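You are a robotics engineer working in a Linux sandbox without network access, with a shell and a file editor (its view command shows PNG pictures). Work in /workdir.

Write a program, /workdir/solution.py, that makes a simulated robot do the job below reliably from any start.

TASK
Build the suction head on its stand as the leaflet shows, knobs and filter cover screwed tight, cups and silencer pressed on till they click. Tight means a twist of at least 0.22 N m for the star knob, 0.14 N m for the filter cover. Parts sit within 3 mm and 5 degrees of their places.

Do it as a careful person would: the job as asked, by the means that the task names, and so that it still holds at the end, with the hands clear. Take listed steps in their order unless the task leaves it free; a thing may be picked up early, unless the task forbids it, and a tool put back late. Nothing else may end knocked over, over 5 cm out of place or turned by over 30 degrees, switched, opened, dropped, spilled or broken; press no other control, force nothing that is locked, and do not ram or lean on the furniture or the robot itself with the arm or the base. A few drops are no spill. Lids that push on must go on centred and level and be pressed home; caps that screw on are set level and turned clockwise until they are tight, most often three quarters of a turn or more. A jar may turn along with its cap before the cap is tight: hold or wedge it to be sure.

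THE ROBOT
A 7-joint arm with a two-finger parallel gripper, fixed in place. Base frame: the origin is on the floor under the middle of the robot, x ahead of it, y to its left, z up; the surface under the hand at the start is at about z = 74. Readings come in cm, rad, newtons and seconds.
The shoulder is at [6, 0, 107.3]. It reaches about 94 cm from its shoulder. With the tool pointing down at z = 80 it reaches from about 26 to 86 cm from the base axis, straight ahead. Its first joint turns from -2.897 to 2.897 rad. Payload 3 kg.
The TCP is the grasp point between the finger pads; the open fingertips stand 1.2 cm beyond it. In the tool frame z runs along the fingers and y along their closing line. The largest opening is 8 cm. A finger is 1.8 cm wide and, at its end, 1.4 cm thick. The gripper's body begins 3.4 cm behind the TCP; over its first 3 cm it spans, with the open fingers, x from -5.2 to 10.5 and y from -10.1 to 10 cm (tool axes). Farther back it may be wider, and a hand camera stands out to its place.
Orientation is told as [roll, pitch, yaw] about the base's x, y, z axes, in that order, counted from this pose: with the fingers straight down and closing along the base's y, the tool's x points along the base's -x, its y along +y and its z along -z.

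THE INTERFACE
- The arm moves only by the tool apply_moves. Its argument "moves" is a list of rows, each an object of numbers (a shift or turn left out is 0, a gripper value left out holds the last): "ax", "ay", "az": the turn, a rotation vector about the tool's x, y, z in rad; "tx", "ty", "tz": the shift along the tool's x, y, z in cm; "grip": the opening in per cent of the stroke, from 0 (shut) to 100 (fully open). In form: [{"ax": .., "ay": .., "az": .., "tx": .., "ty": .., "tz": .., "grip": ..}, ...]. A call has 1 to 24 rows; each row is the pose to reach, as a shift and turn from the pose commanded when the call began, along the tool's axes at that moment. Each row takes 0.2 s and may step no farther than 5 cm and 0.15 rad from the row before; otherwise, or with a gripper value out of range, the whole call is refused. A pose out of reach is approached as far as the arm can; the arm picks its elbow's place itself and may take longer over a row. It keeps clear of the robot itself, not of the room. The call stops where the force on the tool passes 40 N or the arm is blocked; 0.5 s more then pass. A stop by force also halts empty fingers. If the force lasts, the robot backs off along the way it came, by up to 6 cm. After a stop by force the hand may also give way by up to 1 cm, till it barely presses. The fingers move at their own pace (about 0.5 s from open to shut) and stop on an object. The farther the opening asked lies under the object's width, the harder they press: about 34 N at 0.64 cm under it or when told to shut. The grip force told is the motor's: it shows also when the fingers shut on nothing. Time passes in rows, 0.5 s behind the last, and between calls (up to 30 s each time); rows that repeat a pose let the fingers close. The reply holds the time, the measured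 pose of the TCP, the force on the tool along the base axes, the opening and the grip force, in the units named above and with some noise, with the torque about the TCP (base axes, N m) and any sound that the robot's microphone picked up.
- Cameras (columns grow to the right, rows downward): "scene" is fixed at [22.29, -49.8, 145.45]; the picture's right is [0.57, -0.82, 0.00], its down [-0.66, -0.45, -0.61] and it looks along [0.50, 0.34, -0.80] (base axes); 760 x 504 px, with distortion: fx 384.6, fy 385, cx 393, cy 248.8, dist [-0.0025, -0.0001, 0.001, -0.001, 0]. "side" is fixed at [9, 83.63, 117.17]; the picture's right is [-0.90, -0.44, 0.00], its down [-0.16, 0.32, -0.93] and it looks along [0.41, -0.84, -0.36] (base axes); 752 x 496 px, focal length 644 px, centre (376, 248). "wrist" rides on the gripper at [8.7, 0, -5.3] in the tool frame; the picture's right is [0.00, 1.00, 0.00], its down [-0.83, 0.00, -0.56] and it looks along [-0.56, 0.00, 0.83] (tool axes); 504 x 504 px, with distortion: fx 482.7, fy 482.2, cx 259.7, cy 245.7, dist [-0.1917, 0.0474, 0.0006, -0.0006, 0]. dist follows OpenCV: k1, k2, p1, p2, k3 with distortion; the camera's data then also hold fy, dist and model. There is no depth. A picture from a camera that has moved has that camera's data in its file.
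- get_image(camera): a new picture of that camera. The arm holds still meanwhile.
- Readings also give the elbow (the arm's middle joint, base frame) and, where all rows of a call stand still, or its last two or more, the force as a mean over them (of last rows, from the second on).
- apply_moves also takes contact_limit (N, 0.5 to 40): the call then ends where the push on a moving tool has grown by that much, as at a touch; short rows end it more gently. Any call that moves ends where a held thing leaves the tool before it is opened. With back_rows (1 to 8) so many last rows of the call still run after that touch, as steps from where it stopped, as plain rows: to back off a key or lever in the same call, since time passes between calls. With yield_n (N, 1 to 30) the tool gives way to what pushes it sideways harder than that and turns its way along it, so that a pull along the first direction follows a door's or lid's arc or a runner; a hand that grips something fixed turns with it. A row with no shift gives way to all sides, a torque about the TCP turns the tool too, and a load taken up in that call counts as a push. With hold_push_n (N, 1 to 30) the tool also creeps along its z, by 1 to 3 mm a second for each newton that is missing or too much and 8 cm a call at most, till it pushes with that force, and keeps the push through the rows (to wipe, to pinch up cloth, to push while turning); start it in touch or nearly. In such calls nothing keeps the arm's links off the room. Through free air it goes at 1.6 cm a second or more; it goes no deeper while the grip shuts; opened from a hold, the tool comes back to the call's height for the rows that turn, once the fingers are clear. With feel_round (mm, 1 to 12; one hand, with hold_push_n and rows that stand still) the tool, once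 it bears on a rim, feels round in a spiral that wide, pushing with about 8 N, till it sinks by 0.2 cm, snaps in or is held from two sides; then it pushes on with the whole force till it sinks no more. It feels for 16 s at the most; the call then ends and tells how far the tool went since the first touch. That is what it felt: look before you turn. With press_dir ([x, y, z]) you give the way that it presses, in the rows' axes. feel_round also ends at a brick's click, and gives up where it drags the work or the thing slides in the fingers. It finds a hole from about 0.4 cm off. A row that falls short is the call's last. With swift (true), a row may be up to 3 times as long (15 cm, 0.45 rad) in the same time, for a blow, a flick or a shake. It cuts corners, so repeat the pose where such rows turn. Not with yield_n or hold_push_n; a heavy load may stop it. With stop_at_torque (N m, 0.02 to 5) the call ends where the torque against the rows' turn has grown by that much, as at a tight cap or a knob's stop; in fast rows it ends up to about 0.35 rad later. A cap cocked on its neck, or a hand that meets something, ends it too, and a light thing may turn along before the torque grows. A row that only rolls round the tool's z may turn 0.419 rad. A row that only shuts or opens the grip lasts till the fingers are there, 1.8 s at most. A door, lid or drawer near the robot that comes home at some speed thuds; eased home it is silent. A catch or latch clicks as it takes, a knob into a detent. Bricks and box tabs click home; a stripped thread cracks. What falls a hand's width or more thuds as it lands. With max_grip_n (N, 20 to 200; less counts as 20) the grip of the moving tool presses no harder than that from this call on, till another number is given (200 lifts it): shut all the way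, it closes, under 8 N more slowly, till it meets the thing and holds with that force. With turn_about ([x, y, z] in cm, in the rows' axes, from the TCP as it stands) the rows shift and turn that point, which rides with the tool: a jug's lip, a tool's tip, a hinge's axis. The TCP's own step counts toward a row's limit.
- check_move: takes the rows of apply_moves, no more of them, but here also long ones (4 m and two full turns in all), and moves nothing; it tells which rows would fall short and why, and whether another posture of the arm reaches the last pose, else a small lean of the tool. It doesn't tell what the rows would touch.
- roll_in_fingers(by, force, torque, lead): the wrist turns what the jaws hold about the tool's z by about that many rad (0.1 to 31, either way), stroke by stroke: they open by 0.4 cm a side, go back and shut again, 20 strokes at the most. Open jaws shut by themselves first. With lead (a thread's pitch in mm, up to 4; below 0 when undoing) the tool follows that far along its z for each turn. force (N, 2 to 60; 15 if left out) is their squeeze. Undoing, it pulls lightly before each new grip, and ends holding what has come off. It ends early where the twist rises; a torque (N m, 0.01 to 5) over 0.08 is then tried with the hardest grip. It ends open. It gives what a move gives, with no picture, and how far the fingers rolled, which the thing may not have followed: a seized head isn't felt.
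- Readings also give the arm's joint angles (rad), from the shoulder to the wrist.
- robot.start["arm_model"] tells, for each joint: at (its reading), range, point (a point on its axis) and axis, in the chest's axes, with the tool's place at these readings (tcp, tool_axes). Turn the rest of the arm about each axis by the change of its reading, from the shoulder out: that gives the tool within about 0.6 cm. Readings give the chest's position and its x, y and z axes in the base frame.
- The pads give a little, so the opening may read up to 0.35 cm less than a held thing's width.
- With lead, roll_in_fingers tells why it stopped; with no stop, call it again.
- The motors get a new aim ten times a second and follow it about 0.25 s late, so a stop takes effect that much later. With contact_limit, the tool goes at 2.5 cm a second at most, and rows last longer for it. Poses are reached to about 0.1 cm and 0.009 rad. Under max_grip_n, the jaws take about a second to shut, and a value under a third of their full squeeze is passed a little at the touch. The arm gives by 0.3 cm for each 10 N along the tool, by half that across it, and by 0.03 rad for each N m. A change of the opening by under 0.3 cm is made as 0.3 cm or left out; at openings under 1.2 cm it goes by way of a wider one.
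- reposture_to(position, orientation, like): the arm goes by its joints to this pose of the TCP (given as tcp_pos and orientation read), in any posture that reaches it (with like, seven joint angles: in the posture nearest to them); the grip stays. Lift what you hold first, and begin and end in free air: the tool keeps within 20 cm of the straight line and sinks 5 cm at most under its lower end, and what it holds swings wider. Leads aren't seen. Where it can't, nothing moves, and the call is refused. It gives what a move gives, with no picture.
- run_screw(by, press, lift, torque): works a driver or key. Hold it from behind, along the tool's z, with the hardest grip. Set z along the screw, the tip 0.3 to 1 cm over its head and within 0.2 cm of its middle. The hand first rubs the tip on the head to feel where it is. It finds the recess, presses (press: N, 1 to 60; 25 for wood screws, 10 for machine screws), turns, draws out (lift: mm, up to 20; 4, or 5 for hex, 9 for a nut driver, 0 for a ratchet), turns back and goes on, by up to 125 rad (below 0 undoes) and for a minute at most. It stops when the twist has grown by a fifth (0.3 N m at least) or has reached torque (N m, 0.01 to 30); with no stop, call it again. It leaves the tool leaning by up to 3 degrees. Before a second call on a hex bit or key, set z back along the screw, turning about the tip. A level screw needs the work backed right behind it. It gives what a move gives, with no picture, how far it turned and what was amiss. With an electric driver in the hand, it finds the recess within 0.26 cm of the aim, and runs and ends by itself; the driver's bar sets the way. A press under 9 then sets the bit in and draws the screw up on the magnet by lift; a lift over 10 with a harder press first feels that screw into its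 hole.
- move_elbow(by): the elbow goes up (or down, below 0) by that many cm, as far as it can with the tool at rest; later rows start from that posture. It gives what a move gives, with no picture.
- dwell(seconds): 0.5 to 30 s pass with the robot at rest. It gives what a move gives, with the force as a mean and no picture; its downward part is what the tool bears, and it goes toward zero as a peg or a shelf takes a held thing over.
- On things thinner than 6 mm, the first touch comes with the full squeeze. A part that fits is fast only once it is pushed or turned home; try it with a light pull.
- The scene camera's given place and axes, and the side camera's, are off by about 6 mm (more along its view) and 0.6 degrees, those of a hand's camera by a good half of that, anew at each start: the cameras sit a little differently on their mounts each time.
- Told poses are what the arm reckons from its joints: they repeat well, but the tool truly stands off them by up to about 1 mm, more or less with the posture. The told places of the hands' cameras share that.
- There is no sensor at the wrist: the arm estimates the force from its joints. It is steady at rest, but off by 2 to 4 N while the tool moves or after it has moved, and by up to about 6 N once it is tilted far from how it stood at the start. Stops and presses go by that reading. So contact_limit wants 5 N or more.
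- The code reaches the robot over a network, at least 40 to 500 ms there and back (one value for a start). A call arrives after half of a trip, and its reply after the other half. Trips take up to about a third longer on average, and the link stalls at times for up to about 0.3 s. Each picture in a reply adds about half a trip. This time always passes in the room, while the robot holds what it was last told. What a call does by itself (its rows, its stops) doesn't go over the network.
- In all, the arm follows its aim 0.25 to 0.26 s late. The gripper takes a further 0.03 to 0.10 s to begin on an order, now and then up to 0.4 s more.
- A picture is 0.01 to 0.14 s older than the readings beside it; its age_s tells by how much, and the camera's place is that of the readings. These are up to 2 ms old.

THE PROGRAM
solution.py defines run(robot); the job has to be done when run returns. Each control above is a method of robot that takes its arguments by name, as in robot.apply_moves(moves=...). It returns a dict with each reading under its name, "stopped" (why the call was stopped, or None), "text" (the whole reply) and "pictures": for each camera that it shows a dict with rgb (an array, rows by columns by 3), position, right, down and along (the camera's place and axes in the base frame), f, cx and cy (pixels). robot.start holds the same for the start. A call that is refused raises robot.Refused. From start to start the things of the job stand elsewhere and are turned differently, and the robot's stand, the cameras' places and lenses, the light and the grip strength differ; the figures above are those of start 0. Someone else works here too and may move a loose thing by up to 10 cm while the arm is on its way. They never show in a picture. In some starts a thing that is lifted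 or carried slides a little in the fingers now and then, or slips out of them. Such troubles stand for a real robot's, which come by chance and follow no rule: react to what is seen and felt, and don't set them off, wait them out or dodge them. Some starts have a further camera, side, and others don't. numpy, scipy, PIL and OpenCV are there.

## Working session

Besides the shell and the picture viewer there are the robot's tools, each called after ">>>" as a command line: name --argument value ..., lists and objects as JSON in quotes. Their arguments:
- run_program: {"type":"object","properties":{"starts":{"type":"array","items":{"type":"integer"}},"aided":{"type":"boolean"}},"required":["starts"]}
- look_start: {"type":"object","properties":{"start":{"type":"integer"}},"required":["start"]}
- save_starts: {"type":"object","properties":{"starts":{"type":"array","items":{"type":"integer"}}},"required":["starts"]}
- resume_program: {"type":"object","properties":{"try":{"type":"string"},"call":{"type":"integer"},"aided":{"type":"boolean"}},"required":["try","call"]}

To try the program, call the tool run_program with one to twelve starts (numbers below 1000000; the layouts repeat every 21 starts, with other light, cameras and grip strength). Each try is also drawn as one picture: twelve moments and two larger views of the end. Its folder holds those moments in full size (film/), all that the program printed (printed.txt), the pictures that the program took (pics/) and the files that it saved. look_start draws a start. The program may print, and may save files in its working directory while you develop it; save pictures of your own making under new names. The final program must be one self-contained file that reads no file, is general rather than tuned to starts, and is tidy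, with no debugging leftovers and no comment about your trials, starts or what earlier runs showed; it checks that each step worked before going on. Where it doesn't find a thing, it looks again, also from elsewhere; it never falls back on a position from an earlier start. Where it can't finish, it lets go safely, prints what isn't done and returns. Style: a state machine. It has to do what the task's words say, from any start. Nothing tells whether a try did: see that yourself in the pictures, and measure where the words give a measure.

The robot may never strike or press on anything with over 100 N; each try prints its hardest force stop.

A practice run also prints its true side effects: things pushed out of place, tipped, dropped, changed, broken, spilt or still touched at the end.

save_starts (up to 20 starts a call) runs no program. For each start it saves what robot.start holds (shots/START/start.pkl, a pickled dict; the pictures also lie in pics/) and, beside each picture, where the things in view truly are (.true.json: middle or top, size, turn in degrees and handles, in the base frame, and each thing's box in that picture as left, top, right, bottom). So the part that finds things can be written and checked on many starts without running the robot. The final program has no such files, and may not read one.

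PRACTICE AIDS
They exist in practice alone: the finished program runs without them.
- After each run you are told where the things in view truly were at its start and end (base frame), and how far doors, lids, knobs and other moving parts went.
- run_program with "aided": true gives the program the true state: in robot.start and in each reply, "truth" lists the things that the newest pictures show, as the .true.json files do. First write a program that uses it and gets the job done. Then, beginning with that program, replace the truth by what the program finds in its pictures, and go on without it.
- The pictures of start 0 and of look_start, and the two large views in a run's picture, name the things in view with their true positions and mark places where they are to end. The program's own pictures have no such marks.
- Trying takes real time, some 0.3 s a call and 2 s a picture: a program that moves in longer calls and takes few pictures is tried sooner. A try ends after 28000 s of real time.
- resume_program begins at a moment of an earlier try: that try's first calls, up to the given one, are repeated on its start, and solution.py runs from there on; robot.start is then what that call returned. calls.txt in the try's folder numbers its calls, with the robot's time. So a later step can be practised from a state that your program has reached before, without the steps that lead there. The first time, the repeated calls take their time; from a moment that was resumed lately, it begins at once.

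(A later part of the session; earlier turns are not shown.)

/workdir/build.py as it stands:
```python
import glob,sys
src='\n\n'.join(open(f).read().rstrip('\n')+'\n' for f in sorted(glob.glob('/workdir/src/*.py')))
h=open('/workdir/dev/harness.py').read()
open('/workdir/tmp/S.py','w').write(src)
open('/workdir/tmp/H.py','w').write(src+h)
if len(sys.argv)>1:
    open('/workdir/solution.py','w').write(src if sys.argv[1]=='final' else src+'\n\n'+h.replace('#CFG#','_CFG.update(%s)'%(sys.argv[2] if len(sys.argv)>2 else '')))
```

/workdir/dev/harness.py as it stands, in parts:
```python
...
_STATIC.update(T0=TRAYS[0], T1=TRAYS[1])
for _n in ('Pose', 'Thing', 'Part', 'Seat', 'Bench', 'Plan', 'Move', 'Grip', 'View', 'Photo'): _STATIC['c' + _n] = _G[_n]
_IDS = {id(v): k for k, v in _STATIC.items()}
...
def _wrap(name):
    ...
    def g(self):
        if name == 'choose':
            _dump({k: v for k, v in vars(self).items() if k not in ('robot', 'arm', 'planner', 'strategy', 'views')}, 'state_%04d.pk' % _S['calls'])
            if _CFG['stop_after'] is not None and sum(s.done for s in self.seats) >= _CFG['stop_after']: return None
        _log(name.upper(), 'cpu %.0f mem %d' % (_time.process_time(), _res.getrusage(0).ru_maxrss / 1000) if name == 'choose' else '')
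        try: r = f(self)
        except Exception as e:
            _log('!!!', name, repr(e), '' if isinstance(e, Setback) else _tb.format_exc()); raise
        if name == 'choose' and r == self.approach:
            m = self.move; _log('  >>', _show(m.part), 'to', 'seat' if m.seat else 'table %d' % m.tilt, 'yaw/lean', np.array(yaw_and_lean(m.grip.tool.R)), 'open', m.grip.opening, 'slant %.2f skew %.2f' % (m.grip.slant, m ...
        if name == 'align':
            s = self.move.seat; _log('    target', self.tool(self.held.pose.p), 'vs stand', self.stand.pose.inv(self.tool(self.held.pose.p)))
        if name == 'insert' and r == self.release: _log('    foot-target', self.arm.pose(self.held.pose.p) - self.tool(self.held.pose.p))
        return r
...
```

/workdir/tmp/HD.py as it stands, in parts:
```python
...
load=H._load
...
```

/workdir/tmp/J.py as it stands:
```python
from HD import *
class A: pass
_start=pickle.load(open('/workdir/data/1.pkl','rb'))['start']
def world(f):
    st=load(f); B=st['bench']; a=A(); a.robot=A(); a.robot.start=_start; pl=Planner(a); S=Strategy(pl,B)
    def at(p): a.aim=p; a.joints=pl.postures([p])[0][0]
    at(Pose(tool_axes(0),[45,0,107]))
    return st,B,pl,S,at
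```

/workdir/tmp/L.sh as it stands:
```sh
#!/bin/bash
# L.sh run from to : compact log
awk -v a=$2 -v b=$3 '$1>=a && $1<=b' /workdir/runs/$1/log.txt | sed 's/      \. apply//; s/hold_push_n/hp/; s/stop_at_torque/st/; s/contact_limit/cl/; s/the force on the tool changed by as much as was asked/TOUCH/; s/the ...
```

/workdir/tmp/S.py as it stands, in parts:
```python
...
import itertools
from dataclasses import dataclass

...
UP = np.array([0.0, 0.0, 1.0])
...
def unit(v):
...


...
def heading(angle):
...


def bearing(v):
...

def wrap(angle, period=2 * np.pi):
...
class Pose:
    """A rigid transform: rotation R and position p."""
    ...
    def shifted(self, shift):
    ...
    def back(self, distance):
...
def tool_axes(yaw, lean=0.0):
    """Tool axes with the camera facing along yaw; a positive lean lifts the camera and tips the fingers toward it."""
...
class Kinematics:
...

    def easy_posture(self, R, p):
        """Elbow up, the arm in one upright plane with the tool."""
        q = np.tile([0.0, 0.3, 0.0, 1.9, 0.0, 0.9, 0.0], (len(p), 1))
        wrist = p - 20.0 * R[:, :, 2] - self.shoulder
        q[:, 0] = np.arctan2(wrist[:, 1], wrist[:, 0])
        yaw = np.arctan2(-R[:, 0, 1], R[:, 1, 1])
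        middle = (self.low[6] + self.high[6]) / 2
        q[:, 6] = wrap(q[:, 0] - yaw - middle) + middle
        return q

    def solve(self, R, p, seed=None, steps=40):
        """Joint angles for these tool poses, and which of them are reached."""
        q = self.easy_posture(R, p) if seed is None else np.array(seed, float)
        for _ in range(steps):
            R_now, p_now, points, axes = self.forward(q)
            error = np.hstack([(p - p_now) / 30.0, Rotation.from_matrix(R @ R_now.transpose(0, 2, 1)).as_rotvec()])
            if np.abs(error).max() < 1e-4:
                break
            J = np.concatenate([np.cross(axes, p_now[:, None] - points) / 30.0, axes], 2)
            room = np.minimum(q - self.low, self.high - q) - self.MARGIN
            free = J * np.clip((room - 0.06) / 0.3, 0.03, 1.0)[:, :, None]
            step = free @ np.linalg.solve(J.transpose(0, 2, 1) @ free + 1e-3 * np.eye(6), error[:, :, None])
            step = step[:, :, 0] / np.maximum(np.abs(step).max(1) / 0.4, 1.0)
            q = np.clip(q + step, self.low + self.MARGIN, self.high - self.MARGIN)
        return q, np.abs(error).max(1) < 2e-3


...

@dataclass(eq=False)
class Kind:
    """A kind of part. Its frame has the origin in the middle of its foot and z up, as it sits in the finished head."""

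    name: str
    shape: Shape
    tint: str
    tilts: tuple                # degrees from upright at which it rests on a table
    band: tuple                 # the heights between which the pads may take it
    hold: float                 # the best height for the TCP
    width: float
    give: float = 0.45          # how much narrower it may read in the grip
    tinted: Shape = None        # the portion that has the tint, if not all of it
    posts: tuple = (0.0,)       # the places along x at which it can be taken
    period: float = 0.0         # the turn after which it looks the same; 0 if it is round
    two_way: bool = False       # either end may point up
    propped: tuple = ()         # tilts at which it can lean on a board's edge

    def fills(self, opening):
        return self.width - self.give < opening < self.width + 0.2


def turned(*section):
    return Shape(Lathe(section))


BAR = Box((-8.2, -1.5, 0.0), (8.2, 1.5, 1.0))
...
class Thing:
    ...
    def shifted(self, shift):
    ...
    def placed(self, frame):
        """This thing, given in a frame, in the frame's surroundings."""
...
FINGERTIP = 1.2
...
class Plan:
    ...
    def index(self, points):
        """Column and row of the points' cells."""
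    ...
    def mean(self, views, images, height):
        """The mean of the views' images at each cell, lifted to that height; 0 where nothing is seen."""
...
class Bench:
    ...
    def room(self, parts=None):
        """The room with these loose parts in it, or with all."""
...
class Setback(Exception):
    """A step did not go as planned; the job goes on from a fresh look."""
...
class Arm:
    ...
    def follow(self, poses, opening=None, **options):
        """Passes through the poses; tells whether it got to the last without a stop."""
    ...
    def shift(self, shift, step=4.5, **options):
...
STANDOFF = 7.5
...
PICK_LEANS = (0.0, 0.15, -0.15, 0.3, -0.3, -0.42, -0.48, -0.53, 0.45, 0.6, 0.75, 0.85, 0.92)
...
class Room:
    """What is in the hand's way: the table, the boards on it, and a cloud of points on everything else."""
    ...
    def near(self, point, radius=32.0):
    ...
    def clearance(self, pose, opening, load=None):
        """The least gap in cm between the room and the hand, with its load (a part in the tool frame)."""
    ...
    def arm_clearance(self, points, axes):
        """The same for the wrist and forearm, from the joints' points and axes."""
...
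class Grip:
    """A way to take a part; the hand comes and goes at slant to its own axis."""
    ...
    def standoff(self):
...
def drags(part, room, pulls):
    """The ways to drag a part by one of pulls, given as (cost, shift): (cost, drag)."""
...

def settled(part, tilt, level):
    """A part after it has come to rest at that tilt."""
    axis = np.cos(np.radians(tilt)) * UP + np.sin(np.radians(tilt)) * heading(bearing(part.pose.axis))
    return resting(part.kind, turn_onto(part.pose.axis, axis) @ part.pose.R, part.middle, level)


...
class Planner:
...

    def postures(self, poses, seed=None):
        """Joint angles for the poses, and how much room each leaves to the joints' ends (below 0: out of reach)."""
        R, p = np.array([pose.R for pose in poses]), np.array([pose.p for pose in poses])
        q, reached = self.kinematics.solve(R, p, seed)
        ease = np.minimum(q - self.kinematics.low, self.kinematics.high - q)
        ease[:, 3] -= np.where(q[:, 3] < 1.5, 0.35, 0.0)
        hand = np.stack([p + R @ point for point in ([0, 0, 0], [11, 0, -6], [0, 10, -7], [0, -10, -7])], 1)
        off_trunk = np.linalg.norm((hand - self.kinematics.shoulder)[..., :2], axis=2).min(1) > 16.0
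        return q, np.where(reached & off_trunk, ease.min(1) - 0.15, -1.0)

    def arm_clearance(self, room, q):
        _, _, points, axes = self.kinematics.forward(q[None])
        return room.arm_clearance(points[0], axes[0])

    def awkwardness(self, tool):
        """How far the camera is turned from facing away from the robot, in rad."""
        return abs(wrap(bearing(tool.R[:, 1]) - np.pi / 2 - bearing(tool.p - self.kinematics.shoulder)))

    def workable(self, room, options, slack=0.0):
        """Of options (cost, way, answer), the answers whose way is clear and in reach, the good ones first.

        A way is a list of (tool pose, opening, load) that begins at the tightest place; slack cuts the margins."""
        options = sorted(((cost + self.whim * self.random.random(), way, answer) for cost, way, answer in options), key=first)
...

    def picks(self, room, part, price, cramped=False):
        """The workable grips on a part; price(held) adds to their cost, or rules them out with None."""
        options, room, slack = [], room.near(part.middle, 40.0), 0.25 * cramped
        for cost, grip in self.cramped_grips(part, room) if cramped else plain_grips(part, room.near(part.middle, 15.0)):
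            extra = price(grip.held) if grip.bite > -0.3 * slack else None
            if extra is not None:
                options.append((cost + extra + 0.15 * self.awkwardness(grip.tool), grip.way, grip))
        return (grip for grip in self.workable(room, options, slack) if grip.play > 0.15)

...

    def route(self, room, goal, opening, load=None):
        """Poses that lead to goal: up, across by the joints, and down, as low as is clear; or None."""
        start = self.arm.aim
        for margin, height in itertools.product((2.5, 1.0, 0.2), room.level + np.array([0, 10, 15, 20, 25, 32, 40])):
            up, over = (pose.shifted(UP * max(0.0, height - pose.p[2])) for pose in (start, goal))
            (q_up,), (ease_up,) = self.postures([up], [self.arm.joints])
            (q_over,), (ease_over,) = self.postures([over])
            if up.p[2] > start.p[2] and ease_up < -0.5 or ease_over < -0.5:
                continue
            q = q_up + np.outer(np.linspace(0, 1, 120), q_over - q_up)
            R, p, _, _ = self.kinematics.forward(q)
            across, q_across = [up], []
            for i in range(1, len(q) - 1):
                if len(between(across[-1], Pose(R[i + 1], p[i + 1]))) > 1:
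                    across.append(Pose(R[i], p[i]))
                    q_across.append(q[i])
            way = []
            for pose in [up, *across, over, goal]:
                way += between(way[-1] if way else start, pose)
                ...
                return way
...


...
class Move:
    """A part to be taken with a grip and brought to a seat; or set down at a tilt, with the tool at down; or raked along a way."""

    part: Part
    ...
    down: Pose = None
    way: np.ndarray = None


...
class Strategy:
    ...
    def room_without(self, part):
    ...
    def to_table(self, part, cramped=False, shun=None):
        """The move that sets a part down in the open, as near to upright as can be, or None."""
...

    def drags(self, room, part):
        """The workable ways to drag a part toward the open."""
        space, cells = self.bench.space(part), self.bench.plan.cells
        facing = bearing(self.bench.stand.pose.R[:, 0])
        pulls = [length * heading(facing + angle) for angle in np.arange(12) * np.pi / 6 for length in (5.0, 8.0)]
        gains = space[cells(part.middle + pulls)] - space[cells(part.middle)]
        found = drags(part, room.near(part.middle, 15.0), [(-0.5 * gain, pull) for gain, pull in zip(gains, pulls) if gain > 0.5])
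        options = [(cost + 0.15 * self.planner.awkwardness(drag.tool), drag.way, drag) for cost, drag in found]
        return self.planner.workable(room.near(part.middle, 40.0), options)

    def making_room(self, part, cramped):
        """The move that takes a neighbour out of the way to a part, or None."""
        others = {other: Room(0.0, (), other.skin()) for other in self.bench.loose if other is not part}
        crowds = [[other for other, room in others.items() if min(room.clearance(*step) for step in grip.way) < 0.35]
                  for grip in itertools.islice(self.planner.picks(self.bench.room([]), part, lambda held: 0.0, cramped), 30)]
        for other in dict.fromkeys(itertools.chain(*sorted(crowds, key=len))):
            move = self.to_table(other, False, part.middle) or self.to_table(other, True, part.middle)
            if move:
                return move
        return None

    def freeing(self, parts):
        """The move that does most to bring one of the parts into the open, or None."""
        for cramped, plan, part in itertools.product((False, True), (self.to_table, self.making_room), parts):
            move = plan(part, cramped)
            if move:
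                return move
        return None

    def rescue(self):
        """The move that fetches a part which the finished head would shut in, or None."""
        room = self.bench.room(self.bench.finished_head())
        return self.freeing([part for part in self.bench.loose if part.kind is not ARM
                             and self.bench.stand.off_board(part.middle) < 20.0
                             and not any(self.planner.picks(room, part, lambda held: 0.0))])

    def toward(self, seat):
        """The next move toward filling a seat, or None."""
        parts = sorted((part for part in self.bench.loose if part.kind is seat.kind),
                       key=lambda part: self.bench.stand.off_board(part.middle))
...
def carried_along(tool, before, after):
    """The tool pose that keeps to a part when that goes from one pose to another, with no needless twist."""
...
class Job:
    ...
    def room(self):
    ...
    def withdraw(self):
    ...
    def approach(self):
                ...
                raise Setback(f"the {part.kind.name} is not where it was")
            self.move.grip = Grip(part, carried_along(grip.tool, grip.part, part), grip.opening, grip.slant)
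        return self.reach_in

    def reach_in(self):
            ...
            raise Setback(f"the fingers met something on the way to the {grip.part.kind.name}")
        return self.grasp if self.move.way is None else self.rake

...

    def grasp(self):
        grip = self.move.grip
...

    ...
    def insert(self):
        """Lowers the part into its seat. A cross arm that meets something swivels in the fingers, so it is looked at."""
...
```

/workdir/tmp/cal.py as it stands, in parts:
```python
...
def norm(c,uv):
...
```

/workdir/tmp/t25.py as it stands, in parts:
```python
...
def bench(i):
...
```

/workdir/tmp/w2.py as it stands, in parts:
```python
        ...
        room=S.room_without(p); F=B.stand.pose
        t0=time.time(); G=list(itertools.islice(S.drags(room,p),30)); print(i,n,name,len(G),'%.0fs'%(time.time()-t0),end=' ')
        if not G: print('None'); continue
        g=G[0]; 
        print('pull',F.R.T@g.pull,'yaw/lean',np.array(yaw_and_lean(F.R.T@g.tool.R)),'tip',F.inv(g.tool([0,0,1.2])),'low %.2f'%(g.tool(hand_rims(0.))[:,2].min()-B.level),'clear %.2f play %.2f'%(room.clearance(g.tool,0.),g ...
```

```bash
cd /workdir && cat > tmp/w5.py <<'E'
from J import *
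st,B,pl,S,at=world('/workdir/runs/019_start20/state_0563.pk')
g=sorted(glob.glob('/workdir/runs/019_start20/state_*.pk')); nxt=g[g.index('/workdir/runs/019_start20/state_0563.pk')+1]
grip=load(nxt)['move'].grip
print(pl.kinematics.shoulder)
P=[grip.tool]+[grip.standoff.shifted(UP*h) for h in range(0,24,3)]
q,e=pl.postures(P)
for p,a,b in zip(P,q,e): print(p.p,a,round(b,2))
E
cd tmp && python3 w5.py; grep -m3 "chest position" ../runs/019_start20/log.txt | cut -c1-250; awk '{for(i=1;i<=NF;i++) if($i=="q"){s=""; for(j=i+1;j<=i+8;j++) s=s" "$j; gsub(/[\[\]]/,"",s); split(s,a," "); if(a[4]>2.85|| a[6]<-0.2 || a[5]>1.2 || a[5]<-1.2) print FILENAME,$1,a[1],a[2],a[3],a[4],a[5],a[6],a[7]}}' ../runs/01[789]*/log.txt | awk '{k=$1; c[k]++; if(c[k]<=3) print}' | head -50
```

```text
[  5.99   0.01 107.3 ]
[38.87 -5.94 76.13] [-0.28  0.31  0.13  2.66  2.5   0.25 -2.96] 0.21
[35.96 -6.89 82.97] [ 0.1  -0.02 -0.19  2.87  2.11  0.18 -2.49] 0.01
[35.96 -6.89 85.97] [ 0.35 -0.18 -0.41  2.94  1.84  0.08 -2.21] -0.06
[35.96 -6.89 88.97] [-0.71 -0.45  0.71  3.    1.54  0.41 -1.75] -1.0
[35.96 -6.89 91.97] [-1.1  -1.01  1.11  3.    1.57  0.99 -1.61] -1.0
[35.96 -6.89 94.97] [-1.22 -1.37  1.15  3.    1.56  1.37 -1.55] -1.0
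[35.96 -6.89 97.97] [-1.31 -1.54  1.08  3.    1.5   1.58 -1.53] -1.0
[ 35.96  -6.89 100.97] [-1.23 -1.4   0.91  3.    1.31  1.44 -1.48] -1.0
[ 35.96  -6.89 103.97] [-0.87 -1.12  0.56  3.    0.95  1.09 -1.27] -0.11
 657 1423.7       . feel 2.269, -3.316] | the tool went since the first touch: [-0.08, -0.06, -3.5] | chest position: [-0.0, 0.0, 107.31] | chest axes: [[1.0, 0.0, 0.0], [0.0, 1.0, 0.0001], [0.0, -0.0001, 1.0]] | stopped in row 3: it sank and bears a
 764 1635.0       . feel  of: [2.618, -4.363] | the tool went since the first touch: [-0.05, 0.01, -0.91] | chest position: [-0.0, 0.01, 107.31] | chest axes: [[1.0, 0.0, 0.0], [0.0, 1.0, 0.0], [0.0, 0.0, 1.0]] | stopped in row 3: it sank and bears a
 839 1782.0       . feel 094, -4.363] | the tool went since the first touch: [-0.02, 0.03, -0.82] | chest position: [-0.01, 0.01, 107.31] | chest axes: [[1.0, 0.0, 0.0001], [0.0, 1.0, 0.0], [-0.0001, 0.0, 1.0]] | stopped in row 3: it sank and bears a
../runs/017_start1/log.txt 175 -0. 0.5 0.1 2.3 1.3 0.9 0.5
../runs/017_start1/log.txt 176 -0. 0.6 0.1 2.2 1.3 0.9 0.4
../runs/017_start1/log.txt 177 -0. 0.6 0.1 2.2 1.4 0.9 0.4
../runs/017_start13/log.txt 66 0.7 -0.1 -0.5 2.9 0.2 0.6 0.3
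../runs/017_start13/log.txt 68 0.7 -0.1 -0.5 2.9 0.2 0.6 0.3
../runs/017_start13/log.txt 69 0.8 0.1 -0.5 2.9 0.4 0.5 0.1
../runs/017_start15/log.txt 559 1.2 0.4 -0.2 2.4 -1.3 0.1 1.9
../runs/017_start15/log.txt 560 1.2 0.5 -0.3 2.4 -1.3 0.1 2.
../runs/017_start15/log.txt 561 1.2 0.5 -0.3 2.4 -1.3 0.1 2.
../runs/017_start4/log.txt 107 0.2 0.2 0.4 2.7 1.3 0. -1.6
../runs/017_start4/log.txt 109 0.2 0.2 0.4 2.7 1.3 0. -1.6
../runs/017_start4/log.txt 110 0.2 0.4 0.5 2.5 1.6 -0.1 -2.1
../runs/017_start9/log.txt 66 1.3 0.6 -0.4 2.2 1.3 0.3 -1.5
../runs/017_start9/log.txt 67 1.3 0.7 -0.3 2.1 1.3 0.3 -1.5
../runs/017_start9/log.txt 68 1.3 0.7 -0.3 2.1 1.3 0.3 -1.5
../runs/018_start10/log.txt 213 1.3 1.6 -1.6 1.9 1.6 1.6 2.1
../runs/018_start13/log.txt 66 0.7 -0.1 -0.5 2.9 0.2 0.6 0.3
../runs/018_start13/log.txt 68 0.7 -0.1 -0.5 2.9 0.2 0.6 0.3
../runs/018_start13/log.txt 69 0.8 0.1 -0.5 2.9 0.4 0.5 0.2
../runs/018_start4/log.txt 94 0.1 0.4 0.6 2.5 1.6 -0.1 -2.1
../runs/018_start4/log.txt 95 0.3 0.5 0.4 2.4 1.9 -0.1 -2.3
../runs/018_start4/log.txt 96 0.4 0.5 0.3 2.4 2. -0. -2.4
../runs/018_start5/log.txt 194 -0.2 0.4 0.2 2.4 1.9 0.8 0.3
../runs/018_start5/log.txt 195 -0.2 0.5 0.2 2.4 1.9 0.8 0.3
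../runs/018_start5/log.txt 196 -0.2 0.5 0.2 2.4 1.9 0.8 0.2
../runs/018_start7/log.txt 356 -0.3 0.5 -0.8 2.5 1.3 1.3 0.2
../runs/018_start7/log.txt 358 -0.3 0.5 -0.8 2.5 1.3 1.3 0.2
../runs/018_start7/log.txt 359 -0.3 0.5 -0.7 2.5 1.4 1.2 0.2
../runs/018_start9/log.txt 62 1.3 0.4 -0.3 2.3 1.5 0.3 -1.7
../runs/018_start9/log.txt 64 1.3 0.4 -0.3 2.3 1.5 0.2 -1.7
../runs/018_start9/log.txt 65 1.2 0.5 -0.3 2.2 1.6 0.3 -1.8
../runs/019_start11/log.txt 322 -0.4 0.6 0.6 2.5 1.2 -0.3 -1.6
../runs/019_start11/log.txt 323 -0.4 0.6 0.6 2.5 1.2 -0.3 -1.6
../runs/019_start11/log.txt 337 -0.1 0.2 -0. 2.4 1.5 0.8 0.4
../runs/019_start20/log.txt 82 0.3 0.1 -0.3 2.7 -1.5 -0. 1.6
../runs/019_start20/log.txt 84 0.3 0.1 -0.3 2.7 -1.5 -0. 1.5
../runs/019_start20/log.txt 85 0.1 0.3 -0.1 2.5 -2. -0. 2.1
../runs/019_start3/log.txt 159 0.1 0.4 0.7 2.7 0.6 -0.4 -0.8
../runs/019_start3/log.txt 161 0.1 0.4 0.7 2.7 0.7 -0.4 -0.8
../runs/019_start3/log.txt 162 0.2 0.6 0.7 2.6 0.6 -0.4 -0.9
../runs/019_start4/log.txt 87 1.2 0.8 0.3 1.8 -1.3 0.2 -2.1
../runs/019_start4/log.txt 88 1.2 0.9 0.3 1.8 -1.3 0.1 -2.1
../runs/019_start4/log.txt 89 1.2 0.9 0.3 1.8 -1.3 0.1 -2.1
../runs/019_start8/log.txt 83 1.3 0.5 -0.3 2.6 -0.4 -0.3 0.4
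../runs/019_start8/log.txt 84 1.3 0.5 -0.3 2.5 -0.4 -0.4 0.4
../runs/019_start8/log.txt 85 1.3 0.6 -0.3 2.5 -0.4 -0.4 0.4
```

```bash
cd /workdir && python3 - <<'E'
import sys; sys.path.insert(0,'tmp'); from ed import *
cut('f_plan','''@dataclass
class Drag(Grip):''','def settled(part, tilt, level):','''@dataclass
class Drag(Grip):
    """A way to set the shut fingertips on top of a part and to drag it along the table by pull."""

    pull: np.ndarray = None

    @property
    def way(self):
        load = self.part.placed(self.tool.inv)
        along = [(self.tool.shifted(share * self.pull), 0.0, load) for share in np.linspace(0.0, 1.0, 6)]
        return along + [(pose.back(distance), 0.0, None) for distance in (2.0, 4.5, STANDOFF) for pose, _, _ in along[::-5]]


def touches(part, room):
    """Tool poses at which the shut fingertips' lowest edge lies across the top of a low part: (cost, pose)."""
    skin, along, found = part.skin(), heading(bearing(part.pose.axis)), []
    top = skin[skin[:, 2] > skin[:, 2].max() - 0.08].mean(0) + 0.1 * UP
    for yaw, lean, aside in itertools.product(np.arange(24) * np.pi / 12, PICK_LEANS, (0.0, 0.6, -0.6)):
        R = tool_axes(yaw, lean)
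        tool = Pose(R, top - R @ [-0.9 * np.sign(lean), aside, FINGERTIP])
        if (part.standing or abs(heading(yaw) @ along) > 0.45) and room.clearance(tool, 0.0) > 0.3:
            found.append((abs(lean) + abs(aside), tool))
    return found if np.ptp(skin[:, 2]) < 2.3 else []


''')
cut('f_plan','    def drags(self, room, part):','    def rescue(self):','''    def drags(self, room, part):
        """The workable ways to drag a part toward the open; one that lies on its side only goes lengthwise."""
        space, cells = self.bench.space(part), self.bench.plan.cells
        angles = np.arange(12) * np.pi / 6 if part.standing else np.add.outer((0.0, np.pi), (0.0, 0.5, -0.5)).ravel()
        pulls = [length * heading(bearing(part.pose.axis) + angle) for angle in angles for length in (5.0, 8.0)]
        gains = space[cells(part.middle + pulls)] - space[cells(part.middle)]
        options = []
        for (cost, tool), (gain, pull) in itertools.product(touches(part, room.near(part.middle, 15.0)), zip(gains, pulls)):
            drag = Drag(part, tool, 0.0, pull=pull)
            if gain > 0.5:
                options.append((cost - 0.5 * gain + 0.15 * self.planner.awkwardness(tool), drag.way, drag))
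        return self.planner.workable(room.near(part.middle, 40.0), options, 0.1)

    def dragging(self, part):
        return next((Move(part, drag) for drag in self.drags(self.room_without(part), part)), None)

    def making_room(self, part, grips):
        """The move that takes a neighbour out of the way of one of these grips on a part, or None."""
        others = {other: Room(0.0, (), other.skin()) for other in self.bench.loose if other is not part}
        crowds = [[other for other, room in others.items() if min(room.clearance(*step) for step in grip.way) < 0.35]
                  for grip in itertools.islice(grips, 30)]
        for other in dict.fromkeys(itertools.chain(*sorted(crowds, key=len))):
            move = self.to_table(other, False, part.middle) or self.to_table(other, True, part.middle)
            if move:
                return move
        return None

    def freeing(self, parts):
        """The surest move that helps to bring one of the parts into the open, or None."""
        bare = self.bench.room([])
        plans = (self.to_table,
                 lambda part: self.making_room(part, self.planner.picks(bare, part)),
                 self.dragging,
                 lambda part: self.making_room(part, self.drags(bare, part)),
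                 lambda part: self.to_table(part, True),
                 lambda part: self.making_room(part, self.planner.picks(bare, part, cramped=True)))
        return next(filter(None, (plan(part) for plan in plans for part in parts)), None)

''')
sub('f_plan','def picks(self, room, part, price, cramped=False):','def picks(self, room, part, price=lambda held: 0.0, cramped=False):')
sub('f_plan','self.planner.picks(room, part, lambda held: 0.0))])','self.planner.picks(room, part))])')
sub('f_plan','''    way: np.ndarray = None
''','')
sub('f_plan','''    """A part to be taken with a grip and brought to a seat; or set down at a tilt, with the tool at down; or raked along a way."""
''','''    """A part to be dragged, or taken with a grip and brought to a seat or set down at a tilt, with the tool at down."""
''')
cut('g_job','        return self.grasp if self.move.way is None','    def grasp(self):','''        return self.drag if isinstance(grip, Drag) else self.grasp

    def drag(self):
        """Bears lightly on a part and draws it along the table."""
        arm = self.arm
        bearing_down = dict(hold_push_n=5.0, press_dir=list(-UP @ arm.aim.R))
        clear = arm.follow([arm.aim] * 8, **bearing_down) and arm.shift(self.move.grip.pull, 0.35, **bearing_down)
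        arm.shift(0.5 * UP)
        self.way_out = arm.aim.back(STANDOFF)
        if not clear:
            raise Setback(f"the {self.move.part.kind.name} has stuck")
        self.withdraw()
        return self.survey

''')
sub('g_job','''            self.move.grip = Grip(part, carried_along(grip.tool, grip.part, part), grip.opening, grip.slant)
''','''            self.move.grip = replace(grip, part=part, tool=carried_along(grip.tool, grip.part, part))
''')
sub('a_base','from dataclasses import dataclass','from dataclasses import dataclass, replace')
# postures with the wrist turned over
sub('b_kin','''    def easy_posture(self, R, p):
        """Elbow up, the arm in one upright plane with the tool."""
        q = np.tile([0.0, 0.3, 0.0, 1.9, 0.0, 0.9, 0.0], (len(p), 1))''','''    def easy_posture(self, R, p, twist=0.0):
        """Elbow up, the arm in one upright plane with the tool, the forearm twisted by so much."""
        q = np.tile([0.0, 0.3, 0.0, 1.9, twist, 0.9, 0.0], (len(p), 1))''')
sub('b_kin','wrap(q[:, 0] - yaw - middle)','wrap(q[:, 0] - yaw - twist - middle)')
sub('b_kin','''    def solve(self, R, p, seed=None, steps=40):
        """Joint angles for these tool poses, and which of them are reached."""
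        q = self.easy_posture(R, p) if seed is None else np.array(seed, float)
        for _ in range(steps):''','''    def solve(self, R, p, q):
        """Joint angles for these tool poses, sought from q, and which of the poses are reached."""
        for _ in range(40):''')
cut('f_plan','    def postures(self, poses, seed=None):','    def arm_clearance(self, room, q):','''    def postures(self, poses, seed=None):
        """Joint angles for the poses, and how much room each leaves to the joints' ends (below 0: hardly in reach).

        A pose that is only reached with the forearm twisted round counts as just below 0."""
        R, p = np.array([pose.R for pose in poses]), np.array([pose.p for pose in poses])
        q, ease = self.eased(R, p, self.kinematics.easy_posture(R, p) if seed is None else np.array(seed))
        for twist in (2.2, -2.2) if seed is None else ():
            hard = np.flatnonzero((ease < -0.03) & (np.linalg.norm(p[:, :2], axis=1) < 65.0))
            if len(hard):
                other, spare = self.eased(R[hard], p[hard], self.kinematics.easy_posture(R[hard], p[hard], twist))
                q[hard[spare > 0.1]], ease[hard[spare > 0.1]] = other[spare > 0.1], -0.02
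        return q, ease

    def eased(self, R, p, seed):
        q, reached = self.kinematics.solve(R, p, seed)
        ease = np.minimum(q - self.kinematics.low, self.kinematics.high - q)
        ease[:, 3] -= np.where(q[:, 3] < 1.5, 0.35, 0.05)
        hand = np.stack([p + R @ point for point in ([0, 0, 0], [11, 0, -6], [0, 10, -7], [0, -10, -7])], 1)
        off_trunk = np.linalg.norm((hand - self.kinematics.shoulder)[..., :2], axis=2).min(1) > 16.0
        return q, np.where(reached & off_trunk, ease.min(1) - 0.15, -1.0)

''')
sub('f_plan','''    def route(self, room, goal, opening, load=None):''','''    def raised(self, pose, height):
        """A pose lifted to that height, and moved outward if the wrist would pass too near the shoulder."""
        rise, out = max(0.0, height - pose.p[2]), (pose.back(21.0).p - self.kinematics.shoulder) * [1, 1, 0]
        return pose.shifted(rise * UP + unit(out) * np.clip(30.0 - np.linalg.norm(out), 0.0, 0.4 * rise))

    def route(self, room, goal, opening, load=None):''')
sub('f_plan','''        start = self.arm.aim
        for margin, height''','''        start, q_goal = self.arm.aim, self.postures([goal])[0]
        for margin, height''')
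sub('f_plan','''            up, over = (pose.shifted(UP * max(0.0, height - pose.p[2])) for pose in (start, goal))
''','''            up, over = self.raised(start, height), self.raised(goal, height)
''')
sub('f_plan','self.postures([over])','self.postures([over], q_goal)')
E
python3 build.py && cd tmp && sed -i 's/S.drags(room,p)/S.drags(room,p)/' w2.py && python3 w2.py 18 11 3 20 -20 8
```

```text
18 spring all 0 0s None
18 spring empty 0 0s None
11 collar all 12 1s pull [-0.49  7.99 -0.  ] yaw/lean [-3.14  0.45] tip [-3.36  8.58  1.5 ] low 1.11 clear 0.41 play 0.11 ease [-0.02 -0.02] [ 0.8   0.53 -0.04  2.21  2.57  0.06  0.56]
11 collar empty 30 1s pull [-4.41  6.67 -0.  ] yaw/lean [-3.14  0.45] tip [-3.36  8.58  1.5 ] low 1.11 clear 0.41 play 0.11 ease [-0.02 -0.02] [ 0.8   0.53 -0.04  2.21  2.57  0.06  0.56]
3 spring all 30 1s pull [-4.7   1.69  0.  ] yaw/lean [-0.26 -0.42] tip [-6.5  -5.83  1.93] low 1.56 clear 0.54 play 0.10 ease [0.08 0.17] [ 1.24  0.58 -0.47  2.54 -0.32 -0.35  0.69]
3 spring empty 30 1s pull [-4.7   1.69  0.  ] yaw/lean [ 0.26 -0.15] tip [-6.43 -5.39  1.7 ] low 1.56 clear 0.44 play 0.10 ease [0.4  0.31] [ 0.71  0.48  0.07  2.44  0.09  0.08 -0.37]
20 ejector all 0 0s None
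20 ejector empty 19 1s pull [ 0.14 -8.    0.  ] yaw/lean [-0.52  0.92] tip [  3.17 -10.4    3.  ] low 1.90 clear 0.33 play 0.12 ease [0.66 0.53] [-0.38  0.91  0.04  1.49  0.11  1.64  0.13]
-20 spring all 0 1s None
-20 spring empty 0 0s None
8 cross arm all 0 0s None
8 cross arm empty 0 0s None
```

```bash
cd /workdir && python3 - <<'E'
import sys; sys.path.insert(0,'tmp'); from ed import *
sub('f_plan','itertools.product(np.arange(24) * np.pi / 12, PICK_LEANS, (0.0, 0.6, -0.6))','itertools.product(np.arange(48) * np.pi / 24, PICK_LEANS, (0.0, 0.6, -0.6))')
s=open('dev/harness.py').read()
s=s.replace("'to', 'seat' if m.seat else 'table %d' % m.tilt,","'to', 'seat' if m.seat else 'DRAG %s' % m.grip.pull if isinstance(m.grip, Drag) else 'table %d' % m.tilt,").replace("'Move', 'Grip',","'Move', 'Grip', 'Drag',")
open('dev/harness.py','w').write(s)
E
python3 build.py dev "most=4, stop_after=1"; tmp/L.sh 019_start18 196 209
```

```text
 196 1 [87.7 2.81 77.23] F [0. 3. 1.] Mz 0.10 w 1.87 g 30 
 197 1 [87.74 2.91 77.4 ] F [-2. 1. 0.] Mz -0.02 w 1.87 g 31 
 198 5 [86.68 2.84 84.66] F [ 1. -0. 1.] Mz -0.17 w 1.87 g 31 
 198 CARRY 
 199 12 [58.26 27.85 88.31] F [-0. 1. 2.] Mz 0.06 w 1.87 g 30 
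 199 ALIGN 
 200 in_hand 0.34 filter element foot [ 0.29 -0.04 2.18] change [-0. -0.04 0. ] [ 0. -0. -0.] true-est [-0.02 0.06 0.09] tilt 0
 201 1 [58.3 27.92 88.31] F [-2. 0. 2.] Mz 0.04 w 1.87 g 31 
 201 target [58.32 27.9 81.83] vs stand [0.01 2.52 7.8 ]
 201 INSERT 
 202 11 {'cl': 6.0} [58.2 27.99 86.83] F [-0. 0. -0.] Mz 0.15 w 1.87 g 31 
 203 5 {'cl': 6.0} [58.28 27.9 86.17] F [-1. -2. 1.] Mz 0.10 w 1.87 g 31 
 204 4 {'cl': 6.0} [58.31 27.83 85.61] F [ 1. -1. 1.] Mz 0.19 w 1.87 g 31 
 205 12 {'cl': 6.0} [58.27 27.97 83.98] F [-1. -3. 5.] Mz 0.15 w 1.85 g 31 
 205 foot-target [ 0.02 0.05 -0.05]
 205 RELEASE 
 206 1 [58.26 27.96 83.97] F [ 0. -2. -0.] Mz 0.14 w 2.86 g 0 
 207 4 [58.26 27.92 88.27] F [ 1. -1. -1.] Mz -0.04 w 2.86 g 0 
 208 seen_at filter element 7.8 0.00
 208 !!! release Setback('the filter element is not in its place') 
 208 RECOVER 
 208 SURVEY 
 209 16 [ 78.2 -13.77 107.16] F [-1. 1. 0.] Mz -0.01 w 8.01 g 0 
```

>>> run_program --starts '[11,18]' --aided true

```text
start 11: the program ran to its end; ended at 413 s after 177 calls; force stops 0; side effects: none; picture: runs/020_start11/film.png
truly, at the start (base frame, cm): cross arm middle [84.4, 13.1, 77.1], turned -140.0 degrees; plunger spring middle [34.3, 30.9, 75.3], turned -49.0 degrees; brass collar middle [44.0, 29.2, 74.5], turned 150.0 degrees; plunger spring middle [38.6, 50.0, 76.3], turned -119.0 degrees; brass collar middle [18.8, 46.5, 75.5], turned 52.0 degrees; cross arm middle [68.2, 5.4, 77.1], turned -39.0 degrees; plunger spring middle [35.0, 25.1, 75.3], turned -177.0 degrees; brass collar middle [64.1, 30.2, 74.5], turned 169.0 degrees; plunger spring middle [59.9, 26.4, 76.3], turned 146.0 degrees; brass collar middle [60.3, 34.5, 74.5], turned 70.0 degrees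; filter element middle [88.2, -5.1, 75.5], turned -10.0 degrees; vacuum ejector middle [50.4, 12.8, 76.1], turned -96.0 degrees; star knob middle [78.0, -17.1, 75.2], turned 107.0 degrees; bellows cup middle [32.3, 62.4, 76.3], turned 138.0 degrees; bellows cup middle [26.6, 44.9, 76.3], turned 9.0 degrees; star knob middle [74.0, 21.9, 75.2], turned -122.0 degrees
truly, at the end (base frame, cm): cross arm middle [84.4, 13.1, 77.1], turned -140.0 degrees; plunger spring middle [34.3, 30.9, 75.3], turned -49.0 degrees; brass collar middle [38.7, 34.7, 74.5], turned 150.0 degrees; plunger spring middle [38.6, 50.0, 76.3], turned -119.0 degrees; brass collar middle [18.8, 46.5, 75.5], turned 52.0 degrees; cross arm middle [68.2, 5.4, 77.1], turned -39.0 degrees; plunger spring middle [35.0, 25.1, 75.3], turned -177.0 degrees; brass collar middle [64.1, 30.2, 74.5], turned 169.0 degrees; plunger spring middle [43.6, 17.8, 75.3], turned 162.0 degrees; brass collar middle [60.3, 34.5, 74.5], turned 70.0 degrees; filter element middle [88.2, -5.1, 75.5], turned -10.0 degrees; vacuum ejector middle [55.5, 23.6, 83.1], turned -95.0 degrees; star knob middle [78.0, -17.1, 75.2], turned 107.0 degrees; bellows cup middle [32.3, 62.4, 76.3], turned 138.0 degrees; bellows cup middle [26.6, 44.9, 76.3], turned 9.0 degrees; star knob middle [74.0, 21.9, 75.2], turned -122.0 degrees
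Not done: filter element, filter cover, silencer, cross arm, cross arm, star knob, star knob, spring, spring, spring, spring, collar, collar, collar, collar, cup, cup, cup, cup

start 18: the program ran to its end; ended at 473 s after 189 calls; force stops 0; side effects: none; picture: runs/020_start18/film.png
truly, at the start (base frame, cm): cross arm middle [76.0, 12.9, 77.1], turned 146.0 degrees; plunger spring middle [24.7, 45.7, 76.3], turned -59.0 degrees; brass collar middle [27.4, 32.6, 74.5], turned -96.0 degrees; plunger spring middle [56.7, 34.6, 74.7], turned 39.0 degrees; brass collar middle [49.0, 15.1, 74.5], turned 48.0 degrees; cross arm middle [79.1, -16.2, 77.1], turned 63.0 degrees; plunger spring middle [59.4, 47.8, 75.3], turned 28.0 degrees; brass collar middle [32.0, 44.5, 75.5], turned 145.0 degrees; plunger spring middle [20.4, 47.3, 75.3], turned -91.0 degrees; brass collar middle [41.3, 68.3, 74.5], turned 4.0 degrees; filter element middle [87.8, 2.9, 76.5], turned -9.0 degrees; vacuum ejector middle [51.8, 9.6, 76.1], turned 136.0 degrees; star knob middle [65.4, 15.2, 75.2], turned 173.0 degrees; bellows cup middle [33.4, 63.2, 75.3], turned -55.0 degrees; bellows cup middle [46.4, 22.6, 75.3], turned -75.0 degrees; star knob middle [91.0, -8.5, 75.2], turned 138.0 degrees
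truly, at the end (base frame, cm): cross arm middle [76.0, 12.9, 77.1], turned 146.0 degrees; plunger spring middle [24.7, 45.7, 76.3], turned -59.0 degrees; brass collar middle [27.4, 32.6, 74.5], turned -96.0 degrees; plunger spring middle [56.0, 33.8, 74.7], turned 45.0 degrees; brass collar middle [49.0, 15.1, 74.5], turned 48.0 degrees; cross arm middle [79.1, -16.2, 77.1], turned 63.0 degrees; plunger spring middle [59.4, 47.8, 75.3], turned 28.0 degrees; brass collar middle [32.0, 44.5, 75.5], turned 145.0 degrees; plunger spring middle [20.4, 47.3, 75.3], turned -91.0 degrees; brass collar middle [41.3, 68.3, 74.5], turned 4.0 degrees; filter element middle [87.8, 2.9, 76.5], turned -9.0 degrees; vacuum ejector middle [62.6, 23.7, 83.1], turned 61.0 degrees; star knob middle [16.8, 53.5, 75.2], turned -41.0 degrees; bellows cup middle [33.4, 63.2, 75.3], turned -55.0 degrees; bellows cup middle [46.4, 22.6, 75.3], turned -75.0 degrees; star knob middle [91.0, -8.5, 75.2], turned 138.0 degrees
Setback in grasp: the fingers did not get the spring right
Not done: filter element, filter cover, silencer, cross arm, cross arm, star knob, star knob, spring, spring, spring, spring, collar, collar, collar, collar, cup, cup, cup, cup
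```

```bash
cd /workdir && grep -E ">>|!!!" runs/020_start1[18]/log.txt | sed 's/  */ /g' | cut -c1-220; n=$(grep "DRAG" runs/020_start11/log.txt | head -1 | awk '{print $1}'); tmp/L.sh 020_start11 $n $((n+12)) q;  n=$(grep ">> spring" runs/020_start18/log.txt | head -1 | awk '{print $1}'); tmp/L.sh 020_start18 $n $((n+10)) q; ls runs/020_start18/pics | head -80 | tail -50 | tr '\n' ' '
```

```text
runs/020_start11/log.txt: 61 131.0 >> cup [49.65 41.1 75.36] t0 to table 0 yaw/lean [0.58 0.3 ] open 5.4 slant 0.00 skew -0.00 at [ 8.19 12.93 1.34]
runs/020_start11/log.txt: 76 187.6 >> spring [59.87 26.37 76.31] t0 to table 0 yaw/lean [0.78 0.3 ] open 2.9 slant 0.00 skew -0.00 at [ 5.01 -4.71 2.3 ]
runs/020_start11/log.txt: 91 223.5 >> collar [43.98 29.27 74.51] t0 to DRAG [-5.59 5.72 0. ] yaw/lean [-2.36 0.45] open 0.0 slant 0.00 skew 0.00 at [-4.19 8.57 0.5 ]
runs/020_start11/log.txt: 158 362.0 >> ejector [50.38 12.77 76.1 ] t0 to seat yaw/lean [0.42 0. ] open 3.6 slant 0.00 skew 0.00 at [-11.31 -7.63 2.09]
runs/020_start18/log.txt: 77 173.3 >> star knob [65.35 15.12 75.26] t0 to table 0 yaw/lean [-1.53 0.6 ] open 4.9 slant 0.00 skew 0.00 at [ -4.04 -11.5 1.23]
runs/020_start18/log.txt: 94 236.8 >> spring [56.73 34.51 74.75] t90 to table 90 yaw/lean [1.61 0.88] open 4.2 slant -0.30 skew -0.58 at [3.56 8.31 0.73]
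runs/020_start18/log.txt: 102 281.2 !!! grasp Setback('the fingers did not get the spring right') 
runs/020_start18/log.txt: 170 417.9 >> ejector [51.8 9.53 76.12] t0 to seat yaw/lean [0.69 0. ] open 3.6 slant 0.00 skew -0.00 at [-17.57 -5.88 2.09]
 91 relocated 0.66 spring [43.68 18.1 75.31] t0 moved [-0.02 0.1 0. ] true-est [-0.08 -0.3 -0.01] tilt 0
 91 CHOOSE cpu 83 mem 527
 91 >> collar [43.98 29.27 74.51] t0 to DRAG [-5.59 5.72 0. ] yaw/lean [-2.36 0.45] open 0.0 slant 0.00 skew 0.00 at [-4.19 8.57 0.5 ]
 91 APPROACH 
 92 24 [43.18 30.65 89.01] F [-1. 2. 1.] Mz 0.32 w 0.00 g 21 q [ 1.2 0.1 -0.4 2.6 1.2 0.2 1.1] 
 93 10 [41.88 27.15 83.33] F [-0. 1. 1.] Mz 0.14 w 0.00 g 20 q [ 1.3 0.3 -0.5 2.5 2.1 0.1 1.1] 
 94 relocated 0.92 collar [43.98 29.19 74.51] t0 moved [ 0. -0.08 -0. ] true-est [ 0.02 0.01 -0.01] tilt 0
 94 REACH_IN 
 95 1 [41.86 27.15 83.32] F [-0. 1. 1.] Mz 0.10 w 0.00 g 21 q [ 1.3 0.3 -0.4 2.5 2.1 0.1 1.1] 
 96 9 {'cl': 7.0} [43.03 28.34 79.7 ] F [-2. 0. 0.] Mz 0.25 w 0.00 g 20 q [ 1.3 0.4 -0.5 2.4 2.2 0.2 1.1] 
 97 14 {'cl': 7.0} [43.72 28.91 77.91] F [-1. -1. 2.] Mz 0.28 w 0.00 g 21 q [ 1.3 0.5 -0.5 2.3 2.2 0.2 1.1] 
 98 11 {'cl': 7.0} [44.19 29.4 76.63] F [-1. 1. 1.] Mz 0.23 w 0.00 g 21 q [ 1.3 0.6 -0.5 2.3 2.2 0.2 1.1] 
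 98 DRAG 
 99 8 {'hp': 5.0} [44.22 29.41 76.47] F [-1. 1. 4.] Mz 0.22 w 0.00 g 20 q [ 1.3 0.6 -0.5 2.3 2.2 0.2 1.1] 
 100 23 {'hp': 5.0} [38.62 35.06 76.47] F [ 0. -2. 7.] Mz 0.29 w 0.00 g 20 q [ 1.4 0.6 -0.4 2.3 2.4 0.1 1.1] 
 101 1 [38.61 35.06 76.74] F [-1. 1. 0.] Mz 0.13 w 0.00 g 21 q [ 1.4 0.6 -0.4 2.3 2.4 0.1 1.1] 
 102 6 [36.35 32.78 83.55] F [ 0. -0. 0.] Mz 0.19 w 0.00 g 21 q [ 1.4 0.3 -0.4 2.4 2.3 -0. 1.1] 
 102 SURVEY 
 103 24 [ 74.44 0.93 104.52] F [ 1. 0. -1.] Mz 0.15 w 8.01 g 0 q [ 0.1 0.6 -0.2 1.3 0.3 1.4 -0.2] 
 94 relocated 0.78 star knob [16.82 53.52 75.25] t0 moved [ 0.03 -0. 0. ] true-est [-0.02 -0.02 -0.05] tilt 0
 94 CHOOSE cpu 71 mem 547
 94 >> spring [56.73 34.51 74.75] t90 to table 90 yaw/lean [1.61 0.88] open 4.2 slant -0.30 skew -0.58 at [3.56 8.31 0.73]
 94 APPROACH 
 95 14 [55.56 42.83 78.63] F [-2. 1. -2.] Mz -0.15 w 4.34 g 0 q [ 0.9 1.2 -0.1 0.9 -0.5 1.7 -0.6] 
 96 relocated 0.57 spring [56.72 34.5 74.75] t90 moved [-0. -0.01 -0. ] true-est [-0.02 0.1 -0.05] tilt 90
 96 REACH_IN 
 97 1 [55.64 42.88 78.56] F [-2. 1. -2.] Mz -0.06 w 4.34 g 0 q [ 0.9 1.3 -0.1 0.9 -0.5 1.7 -0.6] 
 98 9 {'cl': 7.0} [55.69 39.17 77.06] F [-0. -2. -0.] Mz -0.18 w 4.34 g 0 q [ 0.9 1.1 -0.1 1.1 -0.4 1.6 -0.6] 
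 99 14 {'cl': 7.0} [55.84 37.31 76.35] F [ 0. -1. -1.] Mz -0.24 w 4.34 g 0 q [ 0.9 1.1 -0.1 1.2 -0.5 1.5 -0.6] 
 100 11 {'cl': 7.0} [55.76 35.88 75.81] F [-1. 1. -2.] Mz -0.15 w 4.34 g 0 q [ 0.9 1.1 -0.1 1.3 -0.5 1.5 -0.6] 
 100 GRASP 
 101 1 [55.64 36.09 75.97] F [-4. 2. 4.] Mz -0.26 w 0.00 g 24 q [ 0.9 1.1 -0.1 1.3 -0.5 1.5 -0.6] 
 102 1 [55.63 36.07 75.98] F [-1. -1. 0.] Mz -0.23 w 4.16 g 0 q [ 0.9 1.1 -0.1 1.3 -0.5 1.5 -0.6] 
 102 !!! grasp Setback('the fingers did not get the spring right') 
 102 RECOVER 
 103 6 [55.6 42.91 78.58] F [-1. 0. -0.] Mz -0.27 w 4.16 g 0 q [ 0.9 1.3 -0.1 0.8 -0.4 1.7 -0.6] 
 103 SURVEY 
 104 21 [ 73.25 -15.52 107.05] F [-2. 1. 0.] Mz -0.09 w 7.98 g 0 q [ 0. 0.6 -0.4 1.2 0.1 1.5 -0.4] 
030_wrist.json 030_wrist.png 032_wrist.json 032_wrist.png 034_wrist.json 034_wrist.png 037_wrist.json 037_wrist.png 039_wrist.json 039_wrist.png 042_wrist.json 042_wrist.png 044_wrist.json 044_wrist.png 047_wrist.json 047_wrist.png 049_wrist.json 049_wrist.png 052_wrist.json 052_wrist.png 054_wrist.json 054_wrist.png 057_wrist.json 057_wrist.png 059_wrist.json 059_wrist.png 062_wrist.json 062_wrist.png 074_wrist.json 074_wrist.png 076_wrist.json 076_wrist.png 079_wrist.json 079_wrist.png 081_wrist.json 081_wrist.png 084_wrist.json 084_wrist.png 086_wrist.json 086_wrist.png 088_wrist.json 088_wrist.png 091_wrist.json 091_wrist.png 093_wrist.json 093_wrist.png 095_wrist.json 095_wrist.png 099_wrist.json 099_wrist.png 
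```

```bash
cd /workdir && python3 - <<'E'
import sys; sys.path.insert(0,'tmp'); from ed import *
cut('f_plan','''        load = self.part.placed(self.tool.inv)''','def settled(part, tilt, level):','''        load = self.part.placed(self.tool.inv)
        along = [(self.tool.shifted(share * self.pull), 0.0, load) for share in np.linspace(0.0, 1.0, 6)]
        return along + [(pose.shifted(distance * self.out), 0.0, None)
                        for distance in (2.0, 4.5, STANDOFF) for pose, _, _ in along[::-5]]


def touches(part, room):
    """Tool poses at which the shut fingertips' lowest edge lies across the top of a low part: (cost, pose, lean)."""
    skin, along, found = part.skin(), heading(bearing(part.pose.axis)), []
    ridge = skin[skin[:, 2] > skin[:, 2].max() - 0.08]
    spare = max(0.5 * np.ptp(ridge @ along) - 0.4, 0.0)
    for yaw, lean, shift in itertools.product(np.arange(48) * np.pi / 24, PICK_LEANS, (0.0, spare, -spare)):
        R, spot = tool_axes(yaw, lean), ridge.mean(0) + shift * (heading(yaw) if part.standing else along)
        tool = Pose(R, spot + 0.1 * UP - R @ [-0.9 * np.sign(lean), 0.0, FINGERTIP])
        if (part.standing or abs(heading(yaw) @ along) > 0.35) and room.clearance(tool, 0.0) > 0.3:
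            found.append((abs(lean) + abs(shift), tool, lean))
    return found if np.ptp(skin[:, 2]) < 2.3 else []


''')
sub('f_plan','''        for (cost, tool), (gain, pull) in itertools.product(touches(part, room.near(part.middle, 15.0)), zip(gains, pulls)):
            drag = Drag(part, tool, 0.0, pull=pull)
''','''        for (cost, tool, lean), (gain, pull) in itertools.product(touches(part, room.near(part.middle, 15.0)), zip(gains, pulls)):
            drag = Drag(part, tool, 0.0, 0.5 * lean, pull)
''')
sub('g_job','''        self.way_out = arm.aim.back(STANDOFF)
        if not clear:''','''        self.way_out = arm.aim.shifted(STANDOFF * self.move.grip.out)
        if not clear:''')
E
python3 build.py && cd tmp && sed -i "s/'clear %.2f play %.2f'/'out',F.R.T@g.out,'clear %.2f play %.2f'/" w2.py && python3 w2.py 18 11 3 20
```

```text
18 spring all 0 1s None
18 spring empty 0 1s None
11 collar all 30 2s pull [-0.49  7.99 -0.  ] yaw/lean [-3.14  0.45] tip [-3.36  8.58  1.5 ] low 1.11 out [-0.22 -0.    0.97] clear 0.41 play 0.11 ease [-0.02 -0.02] [ 0.8   0.53 -0.04  2.21  2.57  0.06  0.56]
11 collar empty 30 2s pull [-4.41  6.67 -0.  ] yaw/lean [-3.14  0.45] tip [-3.36  8.58  1.5 ] low 1.11 out [-0.22 -0.    0.97] clear 0.41 play 0.11 ease [-0.02 -0.02] [ 0.8   0.53 -0.04  2.21  2.57  0.06  0.56]
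3 spring all 30 1s pull [-4.7   1.69  0.  ] yaw/lean [-0.26 -0.42] tip [-6.5  -5.83  1.93] low 1.56 out [-0.2   0.05  0.98] clear 0.54 play 0.10 ease [0.08 0.2 ] [ 1.24  0.58 -0.47  2.54 -0.32 -0.35  0.69]
3 spring empty 30 1s pull [-4.7   1.69  0.  ] yaw/lean [ 0.26 -0.15] tip [-6.43 -5.39  1.7 ] low 1.56 out [-0.07 -0.02  1.  ] clear 0.44 play 0.10 ease [0.4  0.33] [ 0.71  0.48  0.07  2.44  0.09  0.08 -0.37]
20 ejector all 0 1s None
20 ejector empty 30 1s pull [ 0.14 -8.    0.  ] yaw/lean [-0.39  0.85] tip [  3.1  -10.44   2.96] low 2.29 out [ 0.38 -0.16  0.91] clear 0.36 play 0.11 ease [0.71 0.75] [-0.33  0.86  0.01  1.56  0.05  1.56  0.06]
```

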